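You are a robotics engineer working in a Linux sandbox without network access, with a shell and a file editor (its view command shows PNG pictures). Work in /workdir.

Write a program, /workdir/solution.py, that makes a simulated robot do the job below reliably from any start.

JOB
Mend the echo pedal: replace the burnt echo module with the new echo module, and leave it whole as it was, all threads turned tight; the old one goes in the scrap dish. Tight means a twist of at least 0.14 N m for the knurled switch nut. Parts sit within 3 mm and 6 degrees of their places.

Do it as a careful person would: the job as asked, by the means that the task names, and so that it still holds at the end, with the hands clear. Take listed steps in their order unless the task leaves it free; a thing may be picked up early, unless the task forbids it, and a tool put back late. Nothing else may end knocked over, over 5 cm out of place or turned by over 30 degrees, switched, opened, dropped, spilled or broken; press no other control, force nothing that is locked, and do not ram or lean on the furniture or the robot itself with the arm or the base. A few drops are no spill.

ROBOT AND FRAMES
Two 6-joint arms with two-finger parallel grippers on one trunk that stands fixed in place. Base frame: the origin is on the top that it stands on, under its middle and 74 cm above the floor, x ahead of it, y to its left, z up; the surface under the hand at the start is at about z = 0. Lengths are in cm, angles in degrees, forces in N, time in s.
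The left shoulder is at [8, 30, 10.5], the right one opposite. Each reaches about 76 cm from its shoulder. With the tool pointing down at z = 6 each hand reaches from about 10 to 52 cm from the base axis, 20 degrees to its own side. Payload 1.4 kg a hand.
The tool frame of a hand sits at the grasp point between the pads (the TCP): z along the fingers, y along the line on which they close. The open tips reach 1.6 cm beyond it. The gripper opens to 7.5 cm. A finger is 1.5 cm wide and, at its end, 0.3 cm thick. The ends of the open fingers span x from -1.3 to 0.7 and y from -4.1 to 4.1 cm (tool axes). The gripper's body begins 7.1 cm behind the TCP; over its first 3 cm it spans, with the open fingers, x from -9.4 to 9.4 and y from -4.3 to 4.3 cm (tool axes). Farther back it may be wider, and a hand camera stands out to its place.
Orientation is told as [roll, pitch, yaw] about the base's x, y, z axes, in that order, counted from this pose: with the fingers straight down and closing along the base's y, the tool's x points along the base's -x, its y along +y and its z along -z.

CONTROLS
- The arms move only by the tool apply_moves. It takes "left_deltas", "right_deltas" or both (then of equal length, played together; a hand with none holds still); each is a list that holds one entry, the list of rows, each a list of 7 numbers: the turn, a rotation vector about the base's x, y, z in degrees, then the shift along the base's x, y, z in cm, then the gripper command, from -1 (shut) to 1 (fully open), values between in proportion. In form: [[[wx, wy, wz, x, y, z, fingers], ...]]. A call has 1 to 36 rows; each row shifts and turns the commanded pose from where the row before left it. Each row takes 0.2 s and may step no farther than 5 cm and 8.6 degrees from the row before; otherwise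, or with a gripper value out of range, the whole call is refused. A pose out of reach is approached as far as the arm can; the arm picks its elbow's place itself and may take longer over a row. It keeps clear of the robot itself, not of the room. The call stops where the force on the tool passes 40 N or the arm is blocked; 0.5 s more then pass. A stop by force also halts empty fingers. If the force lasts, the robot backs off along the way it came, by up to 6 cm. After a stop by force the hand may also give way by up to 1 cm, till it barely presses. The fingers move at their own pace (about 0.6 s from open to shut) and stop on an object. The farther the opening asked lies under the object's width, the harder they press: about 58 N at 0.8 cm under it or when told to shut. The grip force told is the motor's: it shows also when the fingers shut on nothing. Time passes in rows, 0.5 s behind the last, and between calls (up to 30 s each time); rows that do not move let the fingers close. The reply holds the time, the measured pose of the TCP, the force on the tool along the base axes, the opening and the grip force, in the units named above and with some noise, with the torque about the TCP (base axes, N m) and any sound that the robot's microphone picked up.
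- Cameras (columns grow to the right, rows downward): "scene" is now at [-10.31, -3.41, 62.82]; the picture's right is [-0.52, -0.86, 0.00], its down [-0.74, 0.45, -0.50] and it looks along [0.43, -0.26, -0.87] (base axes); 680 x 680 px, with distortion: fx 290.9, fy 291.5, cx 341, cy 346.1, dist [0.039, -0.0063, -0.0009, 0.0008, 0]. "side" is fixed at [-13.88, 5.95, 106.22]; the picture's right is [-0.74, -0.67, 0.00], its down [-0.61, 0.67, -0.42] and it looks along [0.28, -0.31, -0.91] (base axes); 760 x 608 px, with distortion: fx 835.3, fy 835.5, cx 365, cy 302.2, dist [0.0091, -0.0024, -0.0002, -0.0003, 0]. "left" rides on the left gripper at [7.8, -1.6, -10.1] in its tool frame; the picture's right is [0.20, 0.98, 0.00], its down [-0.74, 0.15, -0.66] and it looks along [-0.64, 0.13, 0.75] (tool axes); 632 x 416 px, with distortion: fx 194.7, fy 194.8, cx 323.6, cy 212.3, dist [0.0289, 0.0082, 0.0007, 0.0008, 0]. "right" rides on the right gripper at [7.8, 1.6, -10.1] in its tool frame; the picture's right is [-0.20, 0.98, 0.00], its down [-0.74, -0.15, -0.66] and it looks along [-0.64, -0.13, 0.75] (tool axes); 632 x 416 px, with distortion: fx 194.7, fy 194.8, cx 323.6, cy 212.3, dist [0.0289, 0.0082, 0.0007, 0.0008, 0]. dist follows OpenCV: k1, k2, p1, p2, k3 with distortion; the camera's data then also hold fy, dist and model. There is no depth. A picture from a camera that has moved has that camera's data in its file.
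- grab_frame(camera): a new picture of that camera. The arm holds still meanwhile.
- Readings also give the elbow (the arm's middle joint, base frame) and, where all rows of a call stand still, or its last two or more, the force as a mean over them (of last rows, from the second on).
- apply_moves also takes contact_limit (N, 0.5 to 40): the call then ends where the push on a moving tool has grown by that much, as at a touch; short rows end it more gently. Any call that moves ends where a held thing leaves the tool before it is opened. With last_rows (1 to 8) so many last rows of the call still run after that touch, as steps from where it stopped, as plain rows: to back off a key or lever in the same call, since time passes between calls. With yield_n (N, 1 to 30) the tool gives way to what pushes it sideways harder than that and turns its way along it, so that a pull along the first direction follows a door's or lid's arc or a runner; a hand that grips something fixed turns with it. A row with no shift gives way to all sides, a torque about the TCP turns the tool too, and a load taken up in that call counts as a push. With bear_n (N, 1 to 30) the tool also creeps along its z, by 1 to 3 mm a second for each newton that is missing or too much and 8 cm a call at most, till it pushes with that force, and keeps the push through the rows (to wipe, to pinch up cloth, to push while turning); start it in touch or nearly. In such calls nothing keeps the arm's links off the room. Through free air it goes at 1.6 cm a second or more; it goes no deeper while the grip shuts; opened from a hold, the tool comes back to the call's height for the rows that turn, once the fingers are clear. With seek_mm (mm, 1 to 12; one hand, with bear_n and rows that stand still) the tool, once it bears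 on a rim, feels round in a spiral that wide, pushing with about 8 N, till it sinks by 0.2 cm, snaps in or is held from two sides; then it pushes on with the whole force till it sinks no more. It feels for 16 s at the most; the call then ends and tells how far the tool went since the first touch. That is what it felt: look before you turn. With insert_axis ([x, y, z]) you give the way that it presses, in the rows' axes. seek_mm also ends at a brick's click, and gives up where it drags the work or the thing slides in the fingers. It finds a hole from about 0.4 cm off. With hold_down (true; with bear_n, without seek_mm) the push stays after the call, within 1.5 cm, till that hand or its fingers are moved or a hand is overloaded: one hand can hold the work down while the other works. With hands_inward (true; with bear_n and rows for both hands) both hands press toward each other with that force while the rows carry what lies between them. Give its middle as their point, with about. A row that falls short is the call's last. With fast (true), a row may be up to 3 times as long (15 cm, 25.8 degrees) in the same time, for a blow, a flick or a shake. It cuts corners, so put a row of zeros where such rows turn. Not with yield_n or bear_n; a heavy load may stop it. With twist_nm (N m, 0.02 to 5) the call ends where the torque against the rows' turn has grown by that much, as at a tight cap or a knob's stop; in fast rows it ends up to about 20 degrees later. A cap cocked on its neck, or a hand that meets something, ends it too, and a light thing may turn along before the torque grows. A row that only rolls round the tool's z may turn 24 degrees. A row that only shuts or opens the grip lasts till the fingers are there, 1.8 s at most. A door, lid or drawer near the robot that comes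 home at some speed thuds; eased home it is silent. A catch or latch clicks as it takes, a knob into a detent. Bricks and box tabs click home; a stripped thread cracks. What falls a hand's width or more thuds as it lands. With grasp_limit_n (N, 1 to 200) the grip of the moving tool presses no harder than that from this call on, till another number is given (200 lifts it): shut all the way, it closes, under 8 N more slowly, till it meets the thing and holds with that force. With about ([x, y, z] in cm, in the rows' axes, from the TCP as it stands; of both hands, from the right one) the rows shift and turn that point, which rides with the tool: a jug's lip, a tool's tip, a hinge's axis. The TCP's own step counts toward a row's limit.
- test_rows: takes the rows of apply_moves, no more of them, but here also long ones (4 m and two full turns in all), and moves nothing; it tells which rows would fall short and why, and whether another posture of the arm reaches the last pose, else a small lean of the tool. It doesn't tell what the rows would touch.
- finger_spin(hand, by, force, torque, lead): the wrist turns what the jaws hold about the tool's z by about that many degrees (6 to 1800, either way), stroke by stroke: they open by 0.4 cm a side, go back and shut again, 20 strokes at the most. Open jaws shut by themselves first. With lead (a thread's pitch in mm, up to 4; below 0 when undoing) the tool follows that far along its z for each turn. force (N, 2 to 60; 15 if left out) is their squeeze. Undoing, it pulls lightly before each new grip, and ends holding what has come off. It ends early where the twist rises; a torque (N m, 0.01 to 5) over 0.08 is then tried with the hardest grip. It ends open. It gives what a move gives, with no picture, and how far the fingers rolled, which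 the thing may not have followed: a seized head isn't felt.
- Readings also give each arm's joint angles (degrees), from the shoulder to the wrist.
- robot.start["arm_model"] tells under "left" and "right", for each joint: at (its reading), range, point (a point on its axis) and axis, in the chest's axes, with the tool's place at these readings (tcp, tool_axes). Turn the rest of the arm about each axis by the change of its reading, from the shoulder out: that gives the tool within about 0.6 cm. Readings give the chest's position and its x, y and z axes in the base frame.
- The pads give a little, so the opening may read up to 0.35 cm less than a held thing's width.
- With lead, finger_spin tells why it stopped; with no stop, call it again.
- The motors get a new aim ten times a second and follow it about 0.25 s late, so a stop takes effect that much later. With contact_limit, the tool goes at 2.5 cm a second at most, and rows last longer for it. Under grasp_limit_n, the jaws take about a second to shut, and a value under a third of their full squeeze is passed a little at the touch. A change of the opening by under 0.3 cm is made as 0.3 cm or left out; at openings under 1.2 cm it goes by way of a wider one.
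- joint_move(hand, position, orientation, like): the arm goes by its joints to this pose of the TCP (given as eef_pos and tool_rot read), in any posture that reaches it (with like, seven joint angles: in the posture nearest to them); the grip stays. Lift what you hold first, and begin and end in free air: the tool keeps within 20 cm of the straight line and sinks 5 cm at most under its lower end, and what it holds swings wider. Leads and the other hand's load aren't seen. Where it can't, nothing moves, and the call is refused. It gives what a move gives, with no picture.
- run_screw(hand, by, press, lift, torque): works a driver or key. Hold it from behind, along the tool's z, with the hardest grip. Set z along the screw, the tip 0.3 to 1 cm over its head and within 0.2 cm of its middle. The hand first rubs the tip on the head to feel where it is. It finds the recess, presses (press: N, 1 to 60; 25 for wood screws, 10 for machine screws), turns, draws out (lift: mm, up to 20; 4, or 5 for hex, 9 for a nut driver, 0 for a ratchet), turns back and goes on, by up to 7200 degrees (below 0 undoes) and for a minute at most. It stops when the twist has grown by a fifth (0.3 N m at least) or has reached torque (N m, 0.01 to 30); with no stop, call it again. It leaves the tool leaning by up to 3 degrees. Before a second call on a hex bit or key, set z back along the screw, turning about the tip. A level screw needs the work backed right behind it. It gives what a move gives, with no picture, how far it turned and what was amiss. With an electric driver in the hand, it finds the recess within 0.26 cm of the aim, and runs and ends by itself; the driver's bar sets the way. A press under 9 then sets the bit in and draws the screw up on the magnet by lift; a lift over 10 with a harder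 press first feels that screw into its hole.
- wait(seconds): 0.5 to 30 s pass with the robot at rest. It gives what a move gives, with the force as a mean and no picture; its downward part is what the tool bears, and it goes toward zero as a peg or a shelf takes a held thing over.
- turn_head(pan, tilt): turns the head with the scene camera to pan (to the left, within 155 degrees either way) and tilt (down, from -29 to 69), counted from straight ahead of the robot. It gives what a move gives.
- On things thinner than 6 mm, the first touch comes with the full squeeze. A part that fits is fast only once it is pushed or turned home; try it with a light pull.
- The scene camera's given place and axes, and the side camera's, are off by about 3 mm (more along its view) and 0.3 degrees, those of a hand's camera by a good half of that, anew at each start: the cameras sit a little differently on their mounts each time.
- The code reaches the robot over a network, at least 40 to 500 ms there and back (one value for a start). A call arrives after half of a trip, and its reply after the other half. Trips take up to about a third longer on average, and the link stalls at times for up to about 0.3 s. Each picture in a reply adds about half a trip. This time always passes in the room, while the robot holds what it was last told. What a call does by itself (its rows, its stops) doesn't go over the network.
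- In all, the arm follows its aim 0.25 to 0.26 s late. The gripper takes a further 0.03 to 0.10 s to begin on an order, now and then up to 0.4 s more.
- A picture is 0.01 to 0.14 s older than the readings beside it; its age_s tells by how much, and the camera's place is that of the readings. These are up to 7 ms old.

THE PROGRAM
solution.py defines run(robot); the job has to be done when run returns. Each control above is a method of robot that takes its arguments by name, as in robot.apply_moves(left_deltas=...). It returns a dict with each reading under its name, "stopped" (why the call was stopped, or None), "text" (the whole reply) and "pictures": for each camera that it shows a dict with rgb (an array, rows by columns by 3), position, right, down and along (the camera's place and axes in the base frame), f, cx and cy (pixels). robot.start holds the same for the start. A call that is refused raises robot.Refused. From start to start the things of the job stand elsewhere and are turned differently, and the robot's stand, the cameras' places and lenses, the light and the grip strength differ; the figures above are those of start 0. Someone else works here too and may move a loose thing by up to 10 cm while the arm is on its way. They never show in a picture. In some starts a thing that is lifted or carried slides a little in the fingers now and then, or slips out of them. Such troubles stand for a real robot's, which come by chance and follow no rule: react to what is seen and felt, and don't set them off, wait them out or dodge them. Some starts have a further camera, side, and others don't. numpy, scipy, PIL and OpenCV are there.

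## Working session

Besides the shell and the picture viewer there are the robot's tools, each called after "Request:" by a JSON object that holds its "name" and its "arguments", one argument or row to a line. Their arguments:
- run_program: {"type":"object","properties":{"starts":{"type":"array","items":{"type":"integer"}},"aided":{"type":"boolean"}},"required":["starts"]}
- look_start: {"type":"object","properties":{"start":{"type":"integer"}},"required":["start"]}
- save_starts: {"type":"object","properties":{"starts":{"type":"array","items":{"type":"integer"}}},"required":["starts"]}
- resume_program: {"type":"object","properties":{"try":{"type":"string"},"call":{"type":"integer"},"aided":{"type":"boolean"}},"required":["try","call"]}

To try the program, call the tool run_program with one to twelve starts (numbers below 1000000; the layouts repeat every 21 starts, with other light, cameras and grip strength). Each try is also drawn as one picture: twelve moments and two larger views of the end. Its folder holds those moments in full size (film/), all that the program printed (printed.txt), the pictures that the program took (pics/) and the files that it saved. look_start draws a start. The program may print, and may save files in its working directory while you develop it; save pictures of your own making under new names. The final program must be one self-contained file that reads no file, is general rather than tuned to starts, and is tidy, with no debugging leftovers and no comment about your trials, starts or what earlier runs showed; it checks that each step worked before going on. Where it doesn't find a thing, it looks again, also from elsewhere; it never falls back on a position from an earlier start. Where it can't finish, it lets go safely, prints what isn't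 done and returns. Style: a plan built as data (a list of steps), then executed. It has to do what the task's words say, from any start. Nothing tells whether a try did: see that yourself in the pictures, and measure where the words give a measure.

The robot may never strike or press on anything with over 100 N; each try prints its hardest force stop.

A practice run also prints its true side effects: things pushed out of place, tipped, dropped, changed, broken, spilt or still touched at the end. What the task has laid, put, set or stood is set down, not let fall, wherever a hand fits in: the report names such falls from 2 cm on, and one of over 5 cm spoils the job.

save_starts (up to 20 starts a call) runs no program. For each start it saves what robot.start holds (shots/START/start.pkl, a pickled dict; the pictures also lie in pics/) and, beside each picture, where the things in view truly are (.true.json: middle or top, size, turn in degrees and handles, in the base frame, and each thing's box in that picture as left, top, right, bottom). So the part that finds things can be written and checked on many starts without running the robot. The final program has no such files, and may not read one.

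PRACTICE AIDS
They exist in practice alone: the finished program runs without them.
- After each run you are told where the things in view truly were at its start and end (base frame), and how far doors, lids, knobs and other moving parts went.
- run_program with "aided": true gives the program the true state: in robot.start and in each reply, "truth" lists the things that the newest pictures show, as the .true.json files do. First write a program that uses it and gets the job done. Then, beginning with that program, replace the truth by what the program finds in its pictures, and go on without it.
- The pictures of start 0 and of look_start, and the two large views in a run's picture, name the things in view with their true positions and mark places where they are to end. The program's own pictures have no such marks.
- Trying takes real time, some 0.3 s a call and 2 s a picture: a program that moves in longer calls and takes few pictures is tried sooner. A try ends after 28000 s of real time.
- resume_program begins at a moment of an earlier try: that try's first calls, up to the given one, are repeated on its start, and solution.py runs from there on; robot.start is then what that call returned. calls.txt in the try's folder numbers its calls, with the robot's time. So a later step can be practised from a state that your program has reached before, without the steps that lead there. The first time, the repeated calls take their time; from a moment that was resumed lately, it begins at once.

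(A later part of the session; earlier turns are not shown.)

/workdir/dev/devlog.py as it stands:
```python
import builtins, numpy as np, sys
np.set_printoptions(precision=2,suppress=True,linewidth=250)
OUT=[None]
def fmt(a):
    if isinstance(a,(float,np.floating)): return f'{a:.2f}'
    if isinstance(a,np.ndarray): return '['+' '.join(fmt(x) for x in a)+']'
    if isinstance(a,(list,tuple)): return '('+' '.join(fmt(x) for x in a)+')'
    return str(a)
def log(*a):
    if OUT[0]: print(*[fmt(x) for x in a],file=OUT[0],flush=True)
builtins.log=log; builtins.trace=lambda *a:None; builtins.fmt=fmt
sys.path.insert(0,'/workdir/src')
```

View /workdir/tmp/v.png

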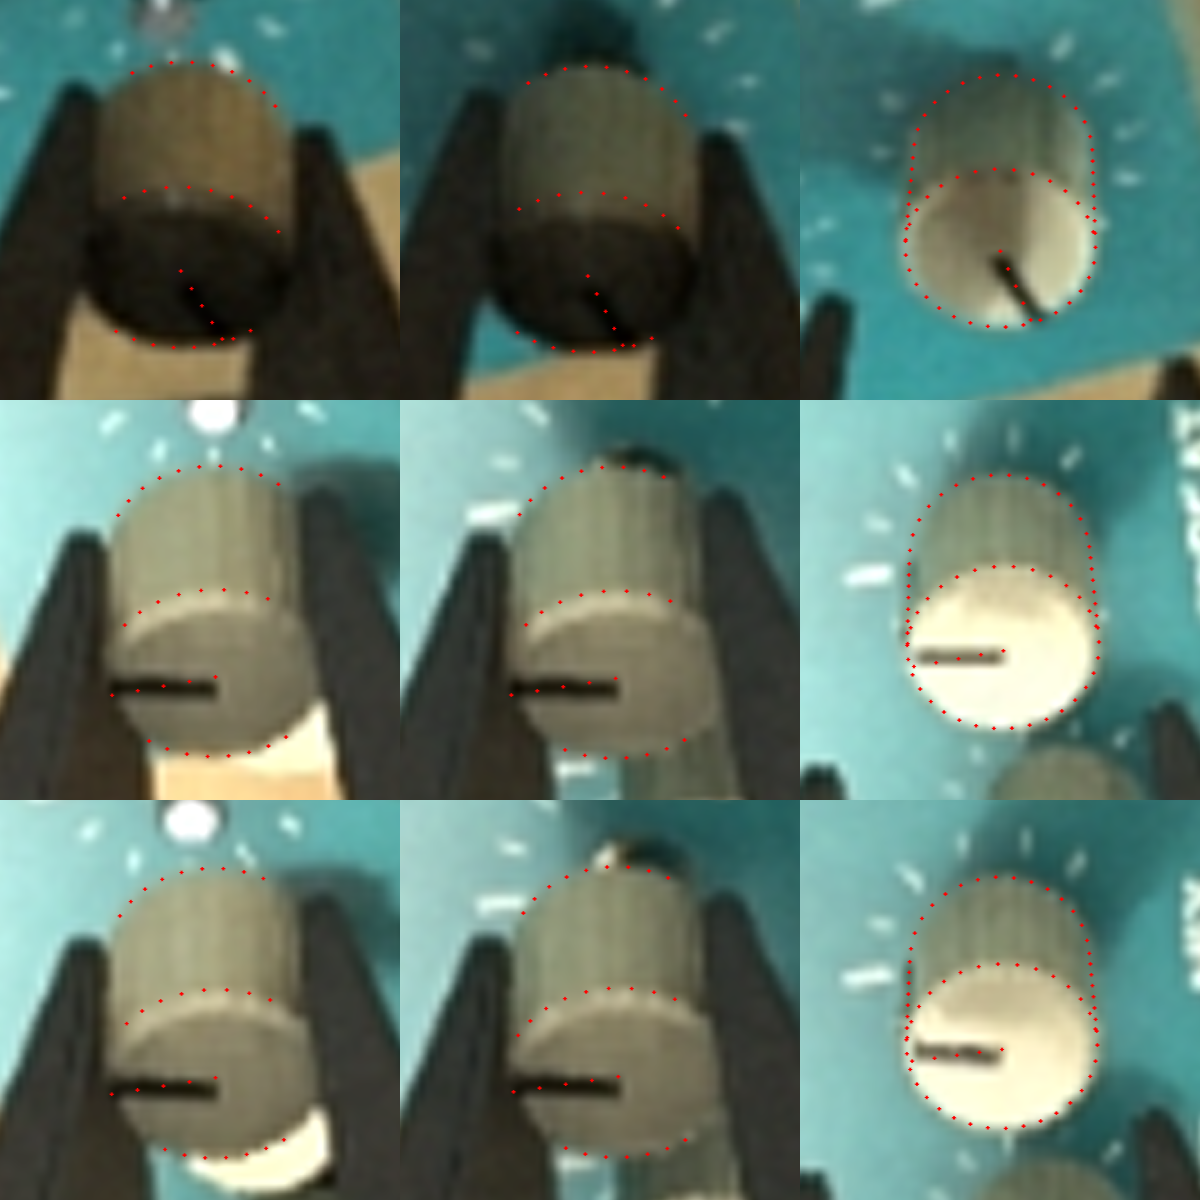

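```bash
cd /workdir; ls; wc -l src/*.py; cat solution.py; cat dev/devrun.py
```

```text
dev
pics
runs
shots
solution.py
src
start0
tmp
   94 src/a_geo.py
  120 src/b_arm.py
  284 src/c_vis.py
  146 src/d_things.py
  199 src/e_rig.py
  257 src/f_bench.py
  255 src/g_plan.py
  475 src/h_job.py
   66 src/i_run.py
 1896 total
import sys; sys.path.insert(0,'/workdir/dev')
import devrun
import i_run as M
def run(robot): devrun.play(robot,M,None,'/workdir/runs/031_start8/state471.pkl',k0=17)
"""Development wrapper: logs, traces, truth, state saving."""
import sys, pickle, time, traceback, builtins, os, glob
sys.path.insert(0,'/workdir/dev')
import devlog
from devlog import log, fmt
import numpy as np, cv2
class Spy:
    def __init__(s,robot,start=None,n=0):
        s.r=robot; s.start=start or robot.start; s.Refused=robot.Refused; s.n=n; s.truth={}; s.t=0; s.job=None; s.note(robot.start); s.fresh=[]
    def note(s,r):
        s.fresh=r.get('truth',[])
        for n in {t['name'] for t in s.fresh}: s.truth[n]=[t for t in s.fresh if t['name']==n]
    def __getattr__(s,name):
        def call(**k):
            s.n+=1; r=getattr(s.r,name)(**k); s.t=r.get('t',s.t); s.note(r)
            ex=[l[:300] for l in r['text'].split('\n') if l and not l.startswith(('t:','left_','right_','chest','head pan','right joints','left joints','stops so far'))]
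            if ex and name!='grab_frame': log('   !!',name,ex)
            return r
        return call
NAMES={'pedal':'echo pedal base','cover':'echo pedal cover','nut':'knurled switch nut','new module':'new echo module','burnt module':'burnt echo module'}
def true_frame(spy,thing,near,M):
    c=[t for t in spy.truth.get(NAMES.get(thing.name,'pedal knob'),[])]
    if not c: return None,None
    t=min(c,key=lambda t:np.linalg.norm(np.array(t['centre'])-near[:3,3]))
    return M.flat(*t['centre'][:2],t['centre'][2]-t['size'][2]/2,t['yaw']),t
def setup(robot,M,resume=None):
    out=open('out.txt','w'); st=pickle.load(open(resume,'rb')) if resume else None
    spy=Spy(robot,st and st['start'],st['n'] if st else 0)
    def lg(*a): print(spy.n,*[fmt(x) for x in a],file=out,flush=True)
    devlog.OUT[0]=out; builtins.log=lg; globals()['log']=lg
    job=M.Job(spy); spy.job=job; b=job.bench; os.makedirs('tr',exist_ok=True)
    def trace(sight,thing,fit,bl):
        p,d,w=M.visible_edges(thing.shape,fit.frame,bl)
        pickle.dump(dict(rgb=sight.view.rgb,px=sight.view.project(M.carry(fit.frame,p)),frame=fit.frame,bl=bl,name=thing.name,focal=sight.view.focal,centre=sight.view.centre,dist=sight.view.dist,shape=thing.shape,match=fit.match),open(f'tr/{spy.n:04d}_{thing.name.replace(" ","")}.pkl','wb'))
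    builtins.trace=trace
    def truth(tag,part):
        """believed and true offset of a part from its seat"""
        if not spy.truth: return
        f=b.frame_of(part); P=b.frame_of(b.pedal); F,t=true_frame(spy,part,f,M); Q,q=true_frame(spy,b.pedal,P,M)
        if F is None or Q is None: return
        Q[2,3]=0
        lg('   TRUTH',tag,part.name,'believed',M.own_gap(f,P@part.seat),'true',M.own_gap(F,Q@part.seat)[[0,1,2,5]],'tilt',t['tilt'],'abs err',f[:3,3]-F[:3,3],'pedal',M.gap(P,Q)[[0,1,5]],q['tilt'])
    builtins.truth=truth
    things=[b.pedal,b.leaflet,b.spares,b.scrap,*b.parts.values()]
    HK=('read','command','opening','width','mount','mounts','duty')
    if st:
        b.belief.mean,b.belief.cov=st['mean'],st['cov']; b.wood,b.from_clutter=st['maps']
        for h,d in zip(job.rig.hands,st['hands']): h.__dict__.update(d); h.note(robot.start)
        for t,d in zip(things,st['things']):
            t.__dict__.update(d)
            if t.hand is not None: t.hand=job.rig.hands[t.hand]; t.hand.part=t
        b.attended=b.parts.get(st['attended']); b.pedal.assemble(); job.__dict__.update(st.get('extra',{}))
    def save(k):
        lg('STATE',spy.n,'step',k,'t',spy.t)
        pickle.dump(dict(start=spy.start,n=spy.n,k=k,mean=b.belief.mean,cov=b.belief.cov,maps=(b.wood,b.from_clutter),hands=[{k:h.__dict__[k] for k in HK} for h in job.rig.hands],
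            things=[{**{k:v for k,v in t.__dict__.items() if k in('frame','seated','lift','home')},'hand':t.hand and job.rig.hands.index(t.hand)} for t in things],attended=b.attended and b.attended.name,
            extra={k:v for k,v in job.__dict__.items() if isinstance(v,(int,float,bool,set))}),open(f'state{spy.n}.pkl','wb'))
    builtins.save=save
    return job,(st['k'] if st else 0)
def play(robot,M,plan=None,resume=None,upto=None,k0=None):
    job,k=setup(robot,M,resume); k0=k if k0 is None else k0
    for k,step in list(enumerate(plan or M.PLAN))[k0:upto]:
        save(k); log('==',*step)
        try:
            if not M.carry_out(job,*step): print('GAVE UP',k,step); save(k); return job
        except Exception as e:
            log(traceback.format_exc()); print('CRASH',k,step,repr(e)); return job
    save(k+1); print('done',job.rig.robot.t); return job
```

```bash
cd /workdir; cat src/a_geo.py src/b_arm.py src/c_vis.py
```

```text
import cv2
import numpy as np
from scipy.spatial import ConvexHull
from scipy.spatial.transform import Rotation

# ---------------------------------------------------------------- poses (4 x 4, cm and degrees)

DOWN = np.diag([-1.0, 1.0, -1.0])
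UP = np.array([0.0, 0.0, 1.0])


class Trouble(Exception):
    """A step did not work as meant."""


def norm(vector, axis=None):
    return np.linalg.norm(vector, axis=axis)


def unit(vector):
    return vector / np.maximum(np.linalg.norm(vector, axis=-1, keepdims=True), 1e-9)


def dot(a, b):
    return np.sum(a * b, axis=-1)


def stack(*columns):
    return np.stack(np.broadcast_arrays(*columns), -1).astype(float)


def wrap(angle, period=360.0):
    return (angle + period / 2) % period - period / 2


def turn(vector):
    vector = np.asarray(vector, float)
    return Rotation.from_rotvec(vector.reshape(-1, 3), degrees=True).as_matrix().reshape(vector.shape + (3,))


def turn_of(matrix):
    return Rotation.from_matrix(matrix[:3, :3]).as_rotvec(degrees=True)


def pose(position=(0, 0, 0), rotation=np.eye(3)):
    out = np.zeros(np.broadcast_shapes(np.shape(position)[:-1], rotation.shape[:-2]) + (4, 4))
    out[..., :3, :3], out[..., :3, 3], out[..., 3, 3] = rotation, position, 1
    return out


def flat(x=0.0, y=0.0, z=0.0, yaw=0.0):
    return pose(stack(x, y, z), turn(stack(0, 0, yaw)))


def inv(frame):
    back = np.swapaxes(frame[..., :3, :3], -1, -2)
    return pose(-(back @ frame[..., :3, 3:])[..., 0], back)


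def carry(frame, points):
    """Points of a frame in its parent's axes; a batch of frames gives a batch of point lists."""
    shift = frame[:3, 3] if frame.ndim == 2 else frame[..., None, :3, 3]
    return np.asarray(points, float) @ np.swapaxes(frame[..., :3, :3], -1, -2) + shift


def yaw_of(frame):
    return np.degrees(np.arctan2(frame[..., 1, 0], frame[..., 0, 0]))


def tilt_of(frame):
    return np.degrees(np.arccos(np.clip(frame[..., 2, 2], -1, 1)))


def raised(frame, height):
    return flat(z=height) @ frame


def nudge(frame, step):
    """Shifts a frame by step[:3] and turns it about its origin by step[3:], in its parent's axes."""
    return pose(frame[:3, 3] + step[..., :3], turn(step[..., 3:]) @ frame[:3, :3])


def gap(goal, frame):
    """The step that nudges frame onto goal."""
    return np.r_[goal[:3, 3] - frame[:3, 3], turn_of(goal[:3, :3] @ frame[:3, :3].T)]


def own_gap(goal, frame):
    """The same step in the frame's own axes."""
    return gap(inv(frame) @ goal, np.eye(4))


def spread_of(*sigmas):
    return np.diag(np.square(sigmas))
from a_geo import *

# ---------------------------------------------------------------- the arms

TIP = 1.6
FINGER_BEADS = ([(x, 0.12, 1.35, 0.27) for x in (0.45, -0.3)] + [(x, 0.2, 0.65, 0.33) for x in (0.38, -0.3, -0.95)]
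                + [(x, 0.28, -0.25, 0.45) for x in (0.28, -0.65, -1.6)]
                + [(x, 0.38, -1.4, 0.65) for x in (0.1, -1.2, -2.4)]
                + [(-0.5, 0.6, -3.0, 1.1), (-0.9, 1.2, -4.7, 1.5), (-3.3, 0.6, -4.0, 1.3), (-5.6, 0.6, -5.4, 1.3)])
BODY_BEADS = ([(x, y, -7.6, 1.7) for x in (-7.8, -5.5, -3.2, -1.0) for y in (-2.7, 0, 2.7)]
              + [(-4.4, 0, z, 3.1) for z in (-10.5, -13.5, -16.5)])
CAMERA_BEADS = [(7.8, -10.1, 2.0), (4.8, -11.2, 1.2), (2.0, -12.0, 1.2)]
LINK_BEADS = [("motor", "cross", 2, 3.5), ("wrist", "cross", 2, 4.0), ("elbow", "wrist", 6, 4.2),
              ("elbow", "shoulder", 4, 4.6)]
SLIM_BEADS = 22
JOINT_STIFFNESS = np.array([80.0, 80.0, 80.0, 10.0, 10.0, 10.0])


class Linkage:
    """Closed-form postures of one arm, with the link lengths of the robot's own model."""

    def __init__(self, model, chest):
        used = [0, 1, 3, 4, 5, 6]
        points = carry(chest, np.array(model["point"])[used])
        axes = unit(np.array(model["axis"])[used] @ chest[:3, :3].T)
        tool = chest @ pose(model["tcp"], Rotation.from_matrix(np.array(model["tool_axes"]).T).as_matrix())
        cross = points[5] + axes[5] * dot(points[4] - points[5], axes[5])
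        self.base = np.r_[points[0, :2], points[1, 2]]
        self.outward = np.sign(self.base[1])
        self.lead = norm(points[1, :2] - points[0, :2])
        self.upper, self.fore, self.drop = norm(np.diff([*points[1:4], cross], axis=0), 1)
        self.cross = carry(inv(tool), cross)
        at = np.array(model["at"])[used]
        self.zero = np.zeros(6)
        self.zero[1:4] = at[1:4] - self.posture(tool)["q"][1:4]
        self.range = np.array(model["range"])[used]
        self.range[[0, 4]] -= np.array([np.mean(self.range[0]), 90.0])[:, None]

    def posture(self, tools):
        """Joint angles, joint places and the reach left over (cm) for tool poses of any batch shape."""
        x, z = tools[..., :3, 0], tools[..., :3, 2]
        cross = tools[..., :3, :3] @ self.cross + tools[..., :3, 3]
        out = unit((cross - self.base) * [1, 1, 0])
        side = np.cross(UP, out)
        down = unit(z - side * dot(z, side)[..., None])
        ahead = np.cross(down, side)
        shoulder, wrist = self.base + self.lead * out, cross - self.drop * down
        span = norm(wrist - shoulder, -1)
        a, b = self.upper, self.fore
        lean = np.arctan2(dot(wrist - shoulder, out), (wrist - shoulder)[..., 2])
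        lean = lean - np.arccos(np.clip((a * a + span ** 2 - b * b) / (2 * a * span), -1, 1))
        bend = np.arccos(np.clip((span ** 2 - a * a - b * b) / (2 * a * b), -1, 1))
        pitch = np.arctan2(dot(down, out), down[..., 2]) % (2 * np.pi) - lean - bend
        roll = np.arctan2(dot(np.cross(-ahead, x), z), dot(-ahead, x))
        q = np.degrees(np.stack([np.arctan2(out[..., 1], out[..., 0]), lean, bend, pitch,
                                 np.arcsin(np.clip(dot(z, side), -1, 1)), roll], -1)) + self.zero
        elbow = shoulder + a * (np.sin(lean)[..., None] * out + np.cos(lean)[..., None] * UP)
        hinges = [(self.base, UP), (shoulder, side), (elbow, side), (wrist, side), (cross, ahead), (cross, z)]
        return dict(q=q, shoulder=shoulder, elbow=elbow, wrist=wrist, cross=cross, motor=cross + 6.3 * ahead,
                    hinges=hinges, spare=a + b - span)

    def bend(self, tools, angles):
        """Where the tool goes when each joint turns by its angle."""
        for (point, axis), angle in reversed(list(zip(self.posture(tools)["hinges"], angles))):
            tools = pose(point, turn(axis * angle)) @ pose(-point) @ tools
        return tools

    def jacobian(self, tool):
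        """Tool step (as for nudge) per degree of each joint."""
        return np.column_stack([np.r_[np.radians(np.cross(axis, tool[:3, 3] - point)), axis]
                                for point, axis in self.posture(tool)["hinges"]])

    def lead_for(self, tool, force):
        """Where the command has to lie for the soft joints to press the tool on with a force."""
        torques = np.degrees(self.jacobian(tool)[:3]).T @ force / 100
        return self.bend(tool, np.degrees(torques / JOINT_STIFFNESS))

    def beads(self, tools, width):
        """The arm as spheres (x, y, z, radius), from the fingertips on."""
        joints = self.posture(tools)
        fingers = np.array([(x, sign * y, z, r) for x, y, z, r in FINGER_BEADS for sign in (1, -1)])
        fingers = fingers + np.multiply.outer(width / 2, np.sign(fingers) * [0, 1, 0, 0])
        camera = [(x, -0.205 * x * self.outward, z, r) for x, z, r in CAMERA_BEADS]
        beads = [placed(tools, fingers), placed(tools, np.array(BODY_BEADS + camera))]
        for a, b, count, radius in LINK_BEADS:
            share = np.linspace(0, 1, count, endpoint=False)[:, None]
            places = joints[a][..., None, :] * (1 - share) + joints[b][..., None, :] * share
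            beads.append(stack(*np.moveaxis(places, -1, 0), radius))
        return np.concatenate(beads, -2)

    def freedom(self, tools):
        """How far (about degrees) the arm is from the nearest end of a joint or of its reach."""
        joints = self.posture(tools)
        ends = np.minimum(joints["q"] - self.range[:, 0], self.range[:, 1] - joints["q"])
        return np.minimum(ends.min(-1), 6 * joints["spare"] - 3)

    def coordinates(self, tool):
        """Place, lean and spin of the tool; blending these never turns the wrist through its stop."""
        axis = np.cross(-UP, tool[:3, 2])
        lean = unit(axis) * np.degrees(np.arctan2(norm(axis), -tool[2, 2]))
        heading = self.posture(tool)["q"][0]
        spin = heading + wrap(yaw_of(turn(-lean) @ tool[:3, :3] @ DOWN) - heading)
        return np.r_[tool[:3, 3], lean[:2], spin]


def tool_at(coordinates):
    x, y, z, a, b, spin = np.moveaxis(np.asarray(coordinates, float), -1, 0)
    return pose(stack(x, y, z), turn(stack(a, b, 0)) @ turn(stack(0, 0, spin)) @ DOWN)


def placed(frames, beads):
    return stack(*np.moveaxis(carry(frames, beads[..., :3]), -1, 0), beads[..., 3])


def bead_gap(a, b):
    """The least gap between two sets of spheres."""
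    a, b = a.astype(np.float32), b.astype(np.float32)
    square = (dot(a[..., :3], a[..., :3])[..., :, None] + dot(b[..., :3], b[..., :3])[..., None, :]
              - 2 * a[..., :3] @ np.swapaxes(b[..., :3], -1, -2))
    return (np.sqrt(np.maximum(square, 0)) - a[..., :, None, 3] - b[..., None, :, 3]).min((-1, -2))
from b_arm import *

# ---------------------------------------------------------------- shapes and their edges in a picture


class View:
    """One picture with its camera; told is the camera's pose as the robot gives it."""

    def __init__(self, picture):
        self.rgb = np.asarray(picture["rgb"])
        axes = np.column_stack([picture[k] for k in ("right", "down", "along")])
        self.told = pose(picture["position"], Rotation.from_matrix(axes).as_matrix())
        self.focal = np.array([picture["f"], picture.get("fy", picture["f"])], float)
        self.centre = np.array([picture["cx"], picture["cy"]], float)
        self.dist = np.asarray(picture.get("dist", np.zeros(5)), float)
        self.size = np.array(self.rgb.shape[1::-1])
        self.image = np.sqrt(self.rgb.astype(np.float32) / 255 + 0.04)
        self.kept = {}

    def project(self, points):
        """Pixels of points given in the camera's axes."""
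        z = np.maximum(points[..., 2], 0.05)
        x, y = points[..., 0] / z, points[..., 1] / z
        k1, k2, p1, p2, k3 = self.dist
        r2 = np.minimum(x * x + y * y, 5.0)
        scale = 1 + r2 * (k1 + r2 * (k2 + r2 * k3))
        u = x * scale + 2 * p1 * x * y + p2 * (r2 + 2 * x * x)
        v = y * scale + p1 * (r2 + 2 * y * y) + 2 * p2 * x * y
        return np.stack([u, v], -1) * self.focal + self.centre

    def inside(self, pixels, margin=2):
        return np.all((pixels >= margin) & (pixels <= self.size - 1 - margin), axis=-1)

    def smooth(self, blur):
        if blur not in self.kept:
            self.kept[blur] = cv2.GaussianBlur(self.image, (0, 0), blur)
        return self.kept[blur]

    def slopes(self, blur):
        """The colour gradient's structure tensor (xx, xy, yy) at each pixel."""
        if -blur not in self.kept:
            dy, dx = np.gradient(self.smooth(blur), axis=(0, 1))
            self.kept[-blur] = np.stack([(dx * dx).sum(2), (dx * dy).sum(2), (dy * dy).sum(2)], -1)
        return self.kept[-blur]

    def tints(self, pixels):
        """Red and blue against green, and brightness, all as logarithms."""
        red, green, blue = np.moveaxis(np.log(sample(pixels, self.smooth(0.6)) ** 2 - 0.016), -1, 0)
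        return stack(red - green, blue - green, green)


def sample(pixels, image):
    grid = np.ascontiguousarray(pixels, np.float32)
    return cv2.remap(image, grid, None, cv2.INTER_LINEAR, borderMode=cv2.BORDER_REPLICATE)


def rounded(length, width, radius=0.0, at=(0.0, 0.0)):
    """Outline of a rectangle with round corners, counter-clockwise."""
    points = []
    for k, corner in enumerate([(1, 1), (-1, 1), (-1, -1), (1, -1)]):
        angles = np.radians(90 * k + np.linspace(0, 90, 4 if radius else 1))
        middle = np.array(corner) * [length / 2 - radius, width / 2 - radius]
        points += list(middle + radius * np.c_[np.cos(angles), np.sin(angles)])
    return np.array(points) + at


def circle(radius, at=(0.0, 0.0)):
    angles = np.linspace(0, 2 * np.pi, 32 if radius > 0.5 else 16, endpoint=False)
    return radius * np.c_[np.cos(angles), np.sin(angles)] + at


def stitches(starts, ends, pitch):
    """Evenly spread points on line segments, with their directions and the segment of each."""
    lengths = norm(ends - starts, 1)
    counts = np.maximum(np.round(lengths / pitch), 1).astype(int)
    owner = np.repeat(np.arange(len(starts)), counts)
    share = (np.concatenate([np.arange(c) for c in counts]) + 0.5) / counts[owner]
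    return starts[owner] + share[:, None] * (ends - starts)[owner], unit(ends - starts)[owner], owner


class Solid:
    """A convex body that hides what lies behind it."""

    def __init__(self, corners):
        self.corners = np.asarray(corners, float)
        self.planes = np.unique(ConvexHull(self.corners).equations.round(6), axis=0)

    def hides(self, eye, points, grow=0.0):
        normals, offsets = self.planes[:, :3], self.planes[:, 3] - grow
        start = normals @ eye + offsets
        slope = (points - eye) @ normals.T
        cut = -start / np.where(np.abs(slope) < 1e-9, 1e-9, slope)
        enter = np.where(slope < 0, cut, 0.0).max(1)
        return enter < np.minimum(np.where(slope >= 0, cut, 1.0).min(1), 1.0)


class Balls:
    """Spheres that hide what lies behind them."""

    def __init__(self, beads):
        self.beads = beads

    def hides(self, eye, points, grow=0.0):
        centres, length = self.beads[:, :3] - eye, norm(points - eye, 1)[:, None]
        along = unit(points - eye) @ centres.T
        aside = dot(centres, centres) - along ** 2 + (along - np.clip(along, 0, length)) ** 2
        return (aside < (self.beads[:, 3] + grow) ** 2).any(1)


class Prism(Solid):
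    """An upright convex prism; weights tell the trust in its top, foot and side edges."""

    def __init__(self, outline, foot, top, weights=(1.0, 0.5, 1.0), pitch=0.18):
        self.rings = [stack(*outline.T, top), stack(*outline.T, foot)]
        super().__init__(np.vstack(self.rings))
        self.weights = weights
        self.rims = [stitches(ring, np.roll(ring, -1, 0), pitch) for ring in self.rings]
        self.ribs = stitches(self.rings[1], self.rings[0], pitch)
        self.outward = np.cross(np.roll(self.rings[1], -1, 0) - self.rings[1], UP)

    def edges(self, eye):
        front = dot(eye - self.rings[1], self.outward) > 0
        above, below = eye[2] > self.rings[0][0, 2], eye[2] < self.rings[1][0, 2]
        shown = (front | above, front | below, front != np.roll(front, 1))
        for (points, ways, owner), seen, weight in zip([*self.rims, self.ribs], shown, self.weights):
            yield points[seen[owner]], ways[seen[owner]], weight

    def block(self):
        middle, half = self.corners.mean(0), np.ptp(self.corners, axis=0) / 2
        slack = half[0] + half[1] - (self.corners - middle)[:, :2].sum(1).max()
        return Block(pose(middle), half, slack / (2 - np.sqrt(2)))


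class Block(Solid):
    """A box with round upright edges, as an obstacle."""

    def __init__(self, frame, half, radius=0.0):
        super().__init__(carry(frame, stack(*np.meshgrid(*[[-1, 1]] * 3)).reshape(-1, 3) * half))
        self.back, self.core, self.radius = inv(frame), np.array(half) - [radius, radius, 0], radius

    def distance(self, points):
        x, y, z = (np.abs(carry(self.back, points)) - self.core).T
        aside = np.hypot(np.maximum(x, 0), np.maximum(y, 0)) + np.minimum(np.maximum(x, y), 0) - self.radius
        return np.hypot(np.maximum(aside, 0), np.maximum(z, 0)) + np.minimum(np.maximum(aside, z), 0)


class Mark:
    """A line through points: a printed outline, the rim of a hole or a silhouette."""

    def __init__(self, points, weight=1.0, pitch=0.18):
        points = np.asarray(points, float)
        self.points, self.ways, _ = stitches(points[:-1], points[1:], pitch)
        self.weight = weight

    def edges(self, eye):
        yield self.points, self.ways, self.weight


def loop(outline, z, weight=1.0):
    return Mark(stack(*np.vstack([outline, outline[:1]]).T, z), weight)


def unhidden(points, blockers):
    """Which points (camera axes) no blocker (solid, its frame in the camera's axes, margin) hides."""
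    seen = points[:, 2] > 1.0
    for solid, place, grow in blockers:
        back = inv(place)
        seen[seen] = ~solid.hides(back[:3, 3], carry(back, points[seen]), grow)
    return seen


def visible_edges(shape, frame, blockers=()):
    """Points, directions and weights of the edges that a camera sees of a shape at frame (camera axes)."""
    eye = inv(frame)[:3, 3]
    found = [(p, d, np.full(len(p), w)) for piece in shape for p, d, w in piece.edges(eye) if w]
    points, ways, weights = (np.concatenate(column) for column in zip(*found))
    own = [(piece, frame, -0.01) for piece in shape if isinstance(piece, Solid)]
    seen = unhidden(carry(frame, points + 0.05 * unit(eye - points)), own + list(blockers))
    return points[seen], ways[seen], weights[seen]


def normals_in(view, points, ways):
    pixels = view.project(points)
    return pixels, unit(view.project(points + 0.01 * ways) - pixels)[..., ::-1] * [1, -1]


def edge_scores(view, edges, frames, blur=1.0):
    """How well the edges lie on the picture's own, from 0 to 1, at each of the frames."""
    points, ways, weights = edges
    scores = []
    for batch in np.array_split(frames, 1 + len(frames) * max(len(points), 20) // 300000):
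        pixels, across = normals_in(view, carry(batch, points), ways @ batch[:, :3, :3].transpose(0, 2, 1))
        xx, xy, yy = np.moveaxis(sample(pixels, view.slopes(blur)), -1, 0)
        mine = np.maximum(xx * across[..., 0] ** 2 + 2 * xy * across[..., 0] * across[..., 1]
                          + yy * across[..., 1] ** 2, 0)
        strength = np.maximum(np.sqrt(mine) - np.sqrt(np.maximum(xx + yy - mine, 0)), 0) * np.hypot(blur, 1)
        scores.append((strength / (strength + 0.03) * view.inside(pixels)) @ weights / weights.sum())
    return np.concatenate(scores)


def edge_offsets(view, pixels, across, reach):
    """Distance (px) to the nearest clear edge along each normal, and how clear it is."""
    steps = np.arange(-reach - 1, reach + 1.01, 0.5)
    profile = sample(pixels[:, None] + across[:, None] * steps[:, None], view.smooth(0.6))
    slope, steps = norm(profile[:, 2:] - profile[:, :-2], 2), steps[1:-1]
    peak = (slope[:, 1:-1] >= slope[:, :-2]) & (slope[:, 1:-1] >= slope[:, 2:])
    liking = np.sqrt(slope) * np.exp(-0.5 * (steps / (0.55 * reach)) ** 2)
    best, rows = np.argmax(liking[:, 1:-1] * peak, 1) + 1, np.arange(len(pixels))
    a, b, c = (slope[rows, best + k] for k in (-1, 0, 1))
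    offsets = steps[best] + 0.5 * np.clip(0.5 * (a - c) / np.minimum(a - 2 * b + c, -1e-6), -1, 1)
    return offsets, np.clip((b - 0.015) / 0.04, 0, 1) * peak.any(1)


class Fit:
    """A shape's frame in a camera's axes; match is the share of its edges found, seen their number."""

    def __init__(self, frame, match=0.0, seen=0.0, information=np.zeros((6, 6))):
        self.frame, self.match, self.seen, self.information = frame, match, seen, information


def fit_edges(view, shape, frame, spread, blockers=(), reaches=(4, 3, 2, 2, 2), expected=None):
    """Draws a shape onto a picture's edges. spread: covariance of a step from expected, in its own axes."""
    expected = frame if expected is None else expected
    firmness = np.linalg.inv(spread)
    probes = nudge(np.eye(4), 1e-3 * np.eye(6))
    for reach in reaches:
        points, ways, weights = visible_edges(shape, frame, blockers)
        pixels, across = normals_in(view, carry(frame, points), ways @ frame[:3, :3].T)
        keep = view.inside(pixels, 4)
        if keep.sum() < 8:
            return Fit(frame)
        points, weights, pixels, across = points[keep], weights[keep], pixels[keep], across[keep]
        offsets, clear = edge_offsets(view, pixels, across, reach)
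        moves = dot(view.project(carry(frame @ probes, points)) - pixels, across).T / 1e-3
        drift, step = own_gap(frame, expected), np.zeros(6)
        for scale in reach * np.array([1.0, 0.6, 0.4, 0.3, 0.3, 0.3]):
            trust = weights * clear / (1 + ((offsets - moves @ step) / scale) ** 2) ** 2 * (2.0 / reach) ** 2
            information = moves.T @ (moves * trust[:, None])
            step = np.linalg.solve(information + firmness, moves.T @ (trust * offsets) - firmness @ drift)
        frame = frame @ nudge(np.eye(4), step)
    found = (np.abs(offsets - moves @ step) < 0.7) * (clear > 0.2)
    return Fit(frame, float(found @ weights / weights.sum()), float(weights.sum()), information)


def search(view, shape, frame, shift, swing, spread, blockers=(), tries=3):
    """Looks for a shape within shift (cm, in x and y) and swing (degrees) of frame; gives the best fit."""
    edges = visible_edges(shape, frame, blockers)
    if len(edges[0]) < 8:
        return Fit(frame)
    edges = [column[::1 + len(column) // 160] for column in edges]
    size, pixel = norm(edges[0][:, :2], 1).max(), norm(frame[:3, 3]) / view.focal[0]
    shift = np.broadcast_to(shift, 2)
    pitch = max(1.5 * pixel, np.sqrt(shift.prod()) / 16)
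    xs, ys = (np.arange(-np.ceil(s / pitch), np.ceil(s / pitch) + 0.5) * pitch for s in shift)
    count = int(np.radians(swing) * size / pitch / 1.5 + 0.5)
    yaws = np.arange(-count, count + 1) * swing / max(count, 1)
    x, y, yaw = (column.ravel() for column in np.meshgrid(xs, ys, yaws))
    frames = frame @ flat(x, y, 0, yaw)
    blur = float(np.clip(np.round(0.7 * pitch / pixel), 1, 4))
    scores, fits = edge_scores(view, edges, frames, blur), []
    for _ in range(tries):
        best = int(np.argmax(scores))
        fits.append(fit_edges(view, shape, frames[best], spread, blockers, (2 + 2 * blur, 2 + blur, 3, 2, 2, 2)))
        apart = norm(stack(x - x[best], y - y[best], np.radians(yaw - yaw[best]) * size), 1)
        scores = np.where(apart < 3 * pitch, -1, scores)
    return max(fits, key=lambda fit: fit.match * np.sqrt(fit.seen))


def finger_lines(width):
    """The fingers' outline as their own camera sees it, in the tool's axes."""
    outer = [(0.7, 0.27, 1.5), (0.7, 0.735, -1.1), (0.71, 2.18, -4.6)]
    inner = [(0.55, 0, 1.6), (-0.46, 0, 1.6), (-2.33, 0.04, -0.6), (-4.52, 0.2, -3.0)]
    return [Mark((np.array(line) + [0, width / 2, 0]) * [1, sign, 1], pitch=0.12)
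            for sign in (1, -1) for line in (outer, inner)]


def gripper(width):
    """The fingers and the gripper's body as solids, in the tool's axes."""
    tip = [(0.7, 0, 1.6), (-0.46, 0, 1.6), (0.7, 0.27, 1.6), (-0.46, 0.27, 1.6)]
    waist = [(0.7, 0, -1.1), (0.7, 0.74, -1.1), (-2.8, 0, -1.1), (-2.8, 0.5, -1.1)]
    root = [(0.7, 0, -5.6), (0.7, 2.6, -5.6), (-6.9, 0, -5.6), (-6.9, 1.0, -5.6)]
    fingers = [Solid((np.array(part) + [0, width / 2, 0]) * [1, sign, 1])
               for sign in (1, -1) for part in (tip + waist, waist + root)]
    return fingers + [Prism(rounded(10.2, max(width + 5.2, 8.6), at=(-4.4, 0)), -20, -5.6, pitch=9)]
```

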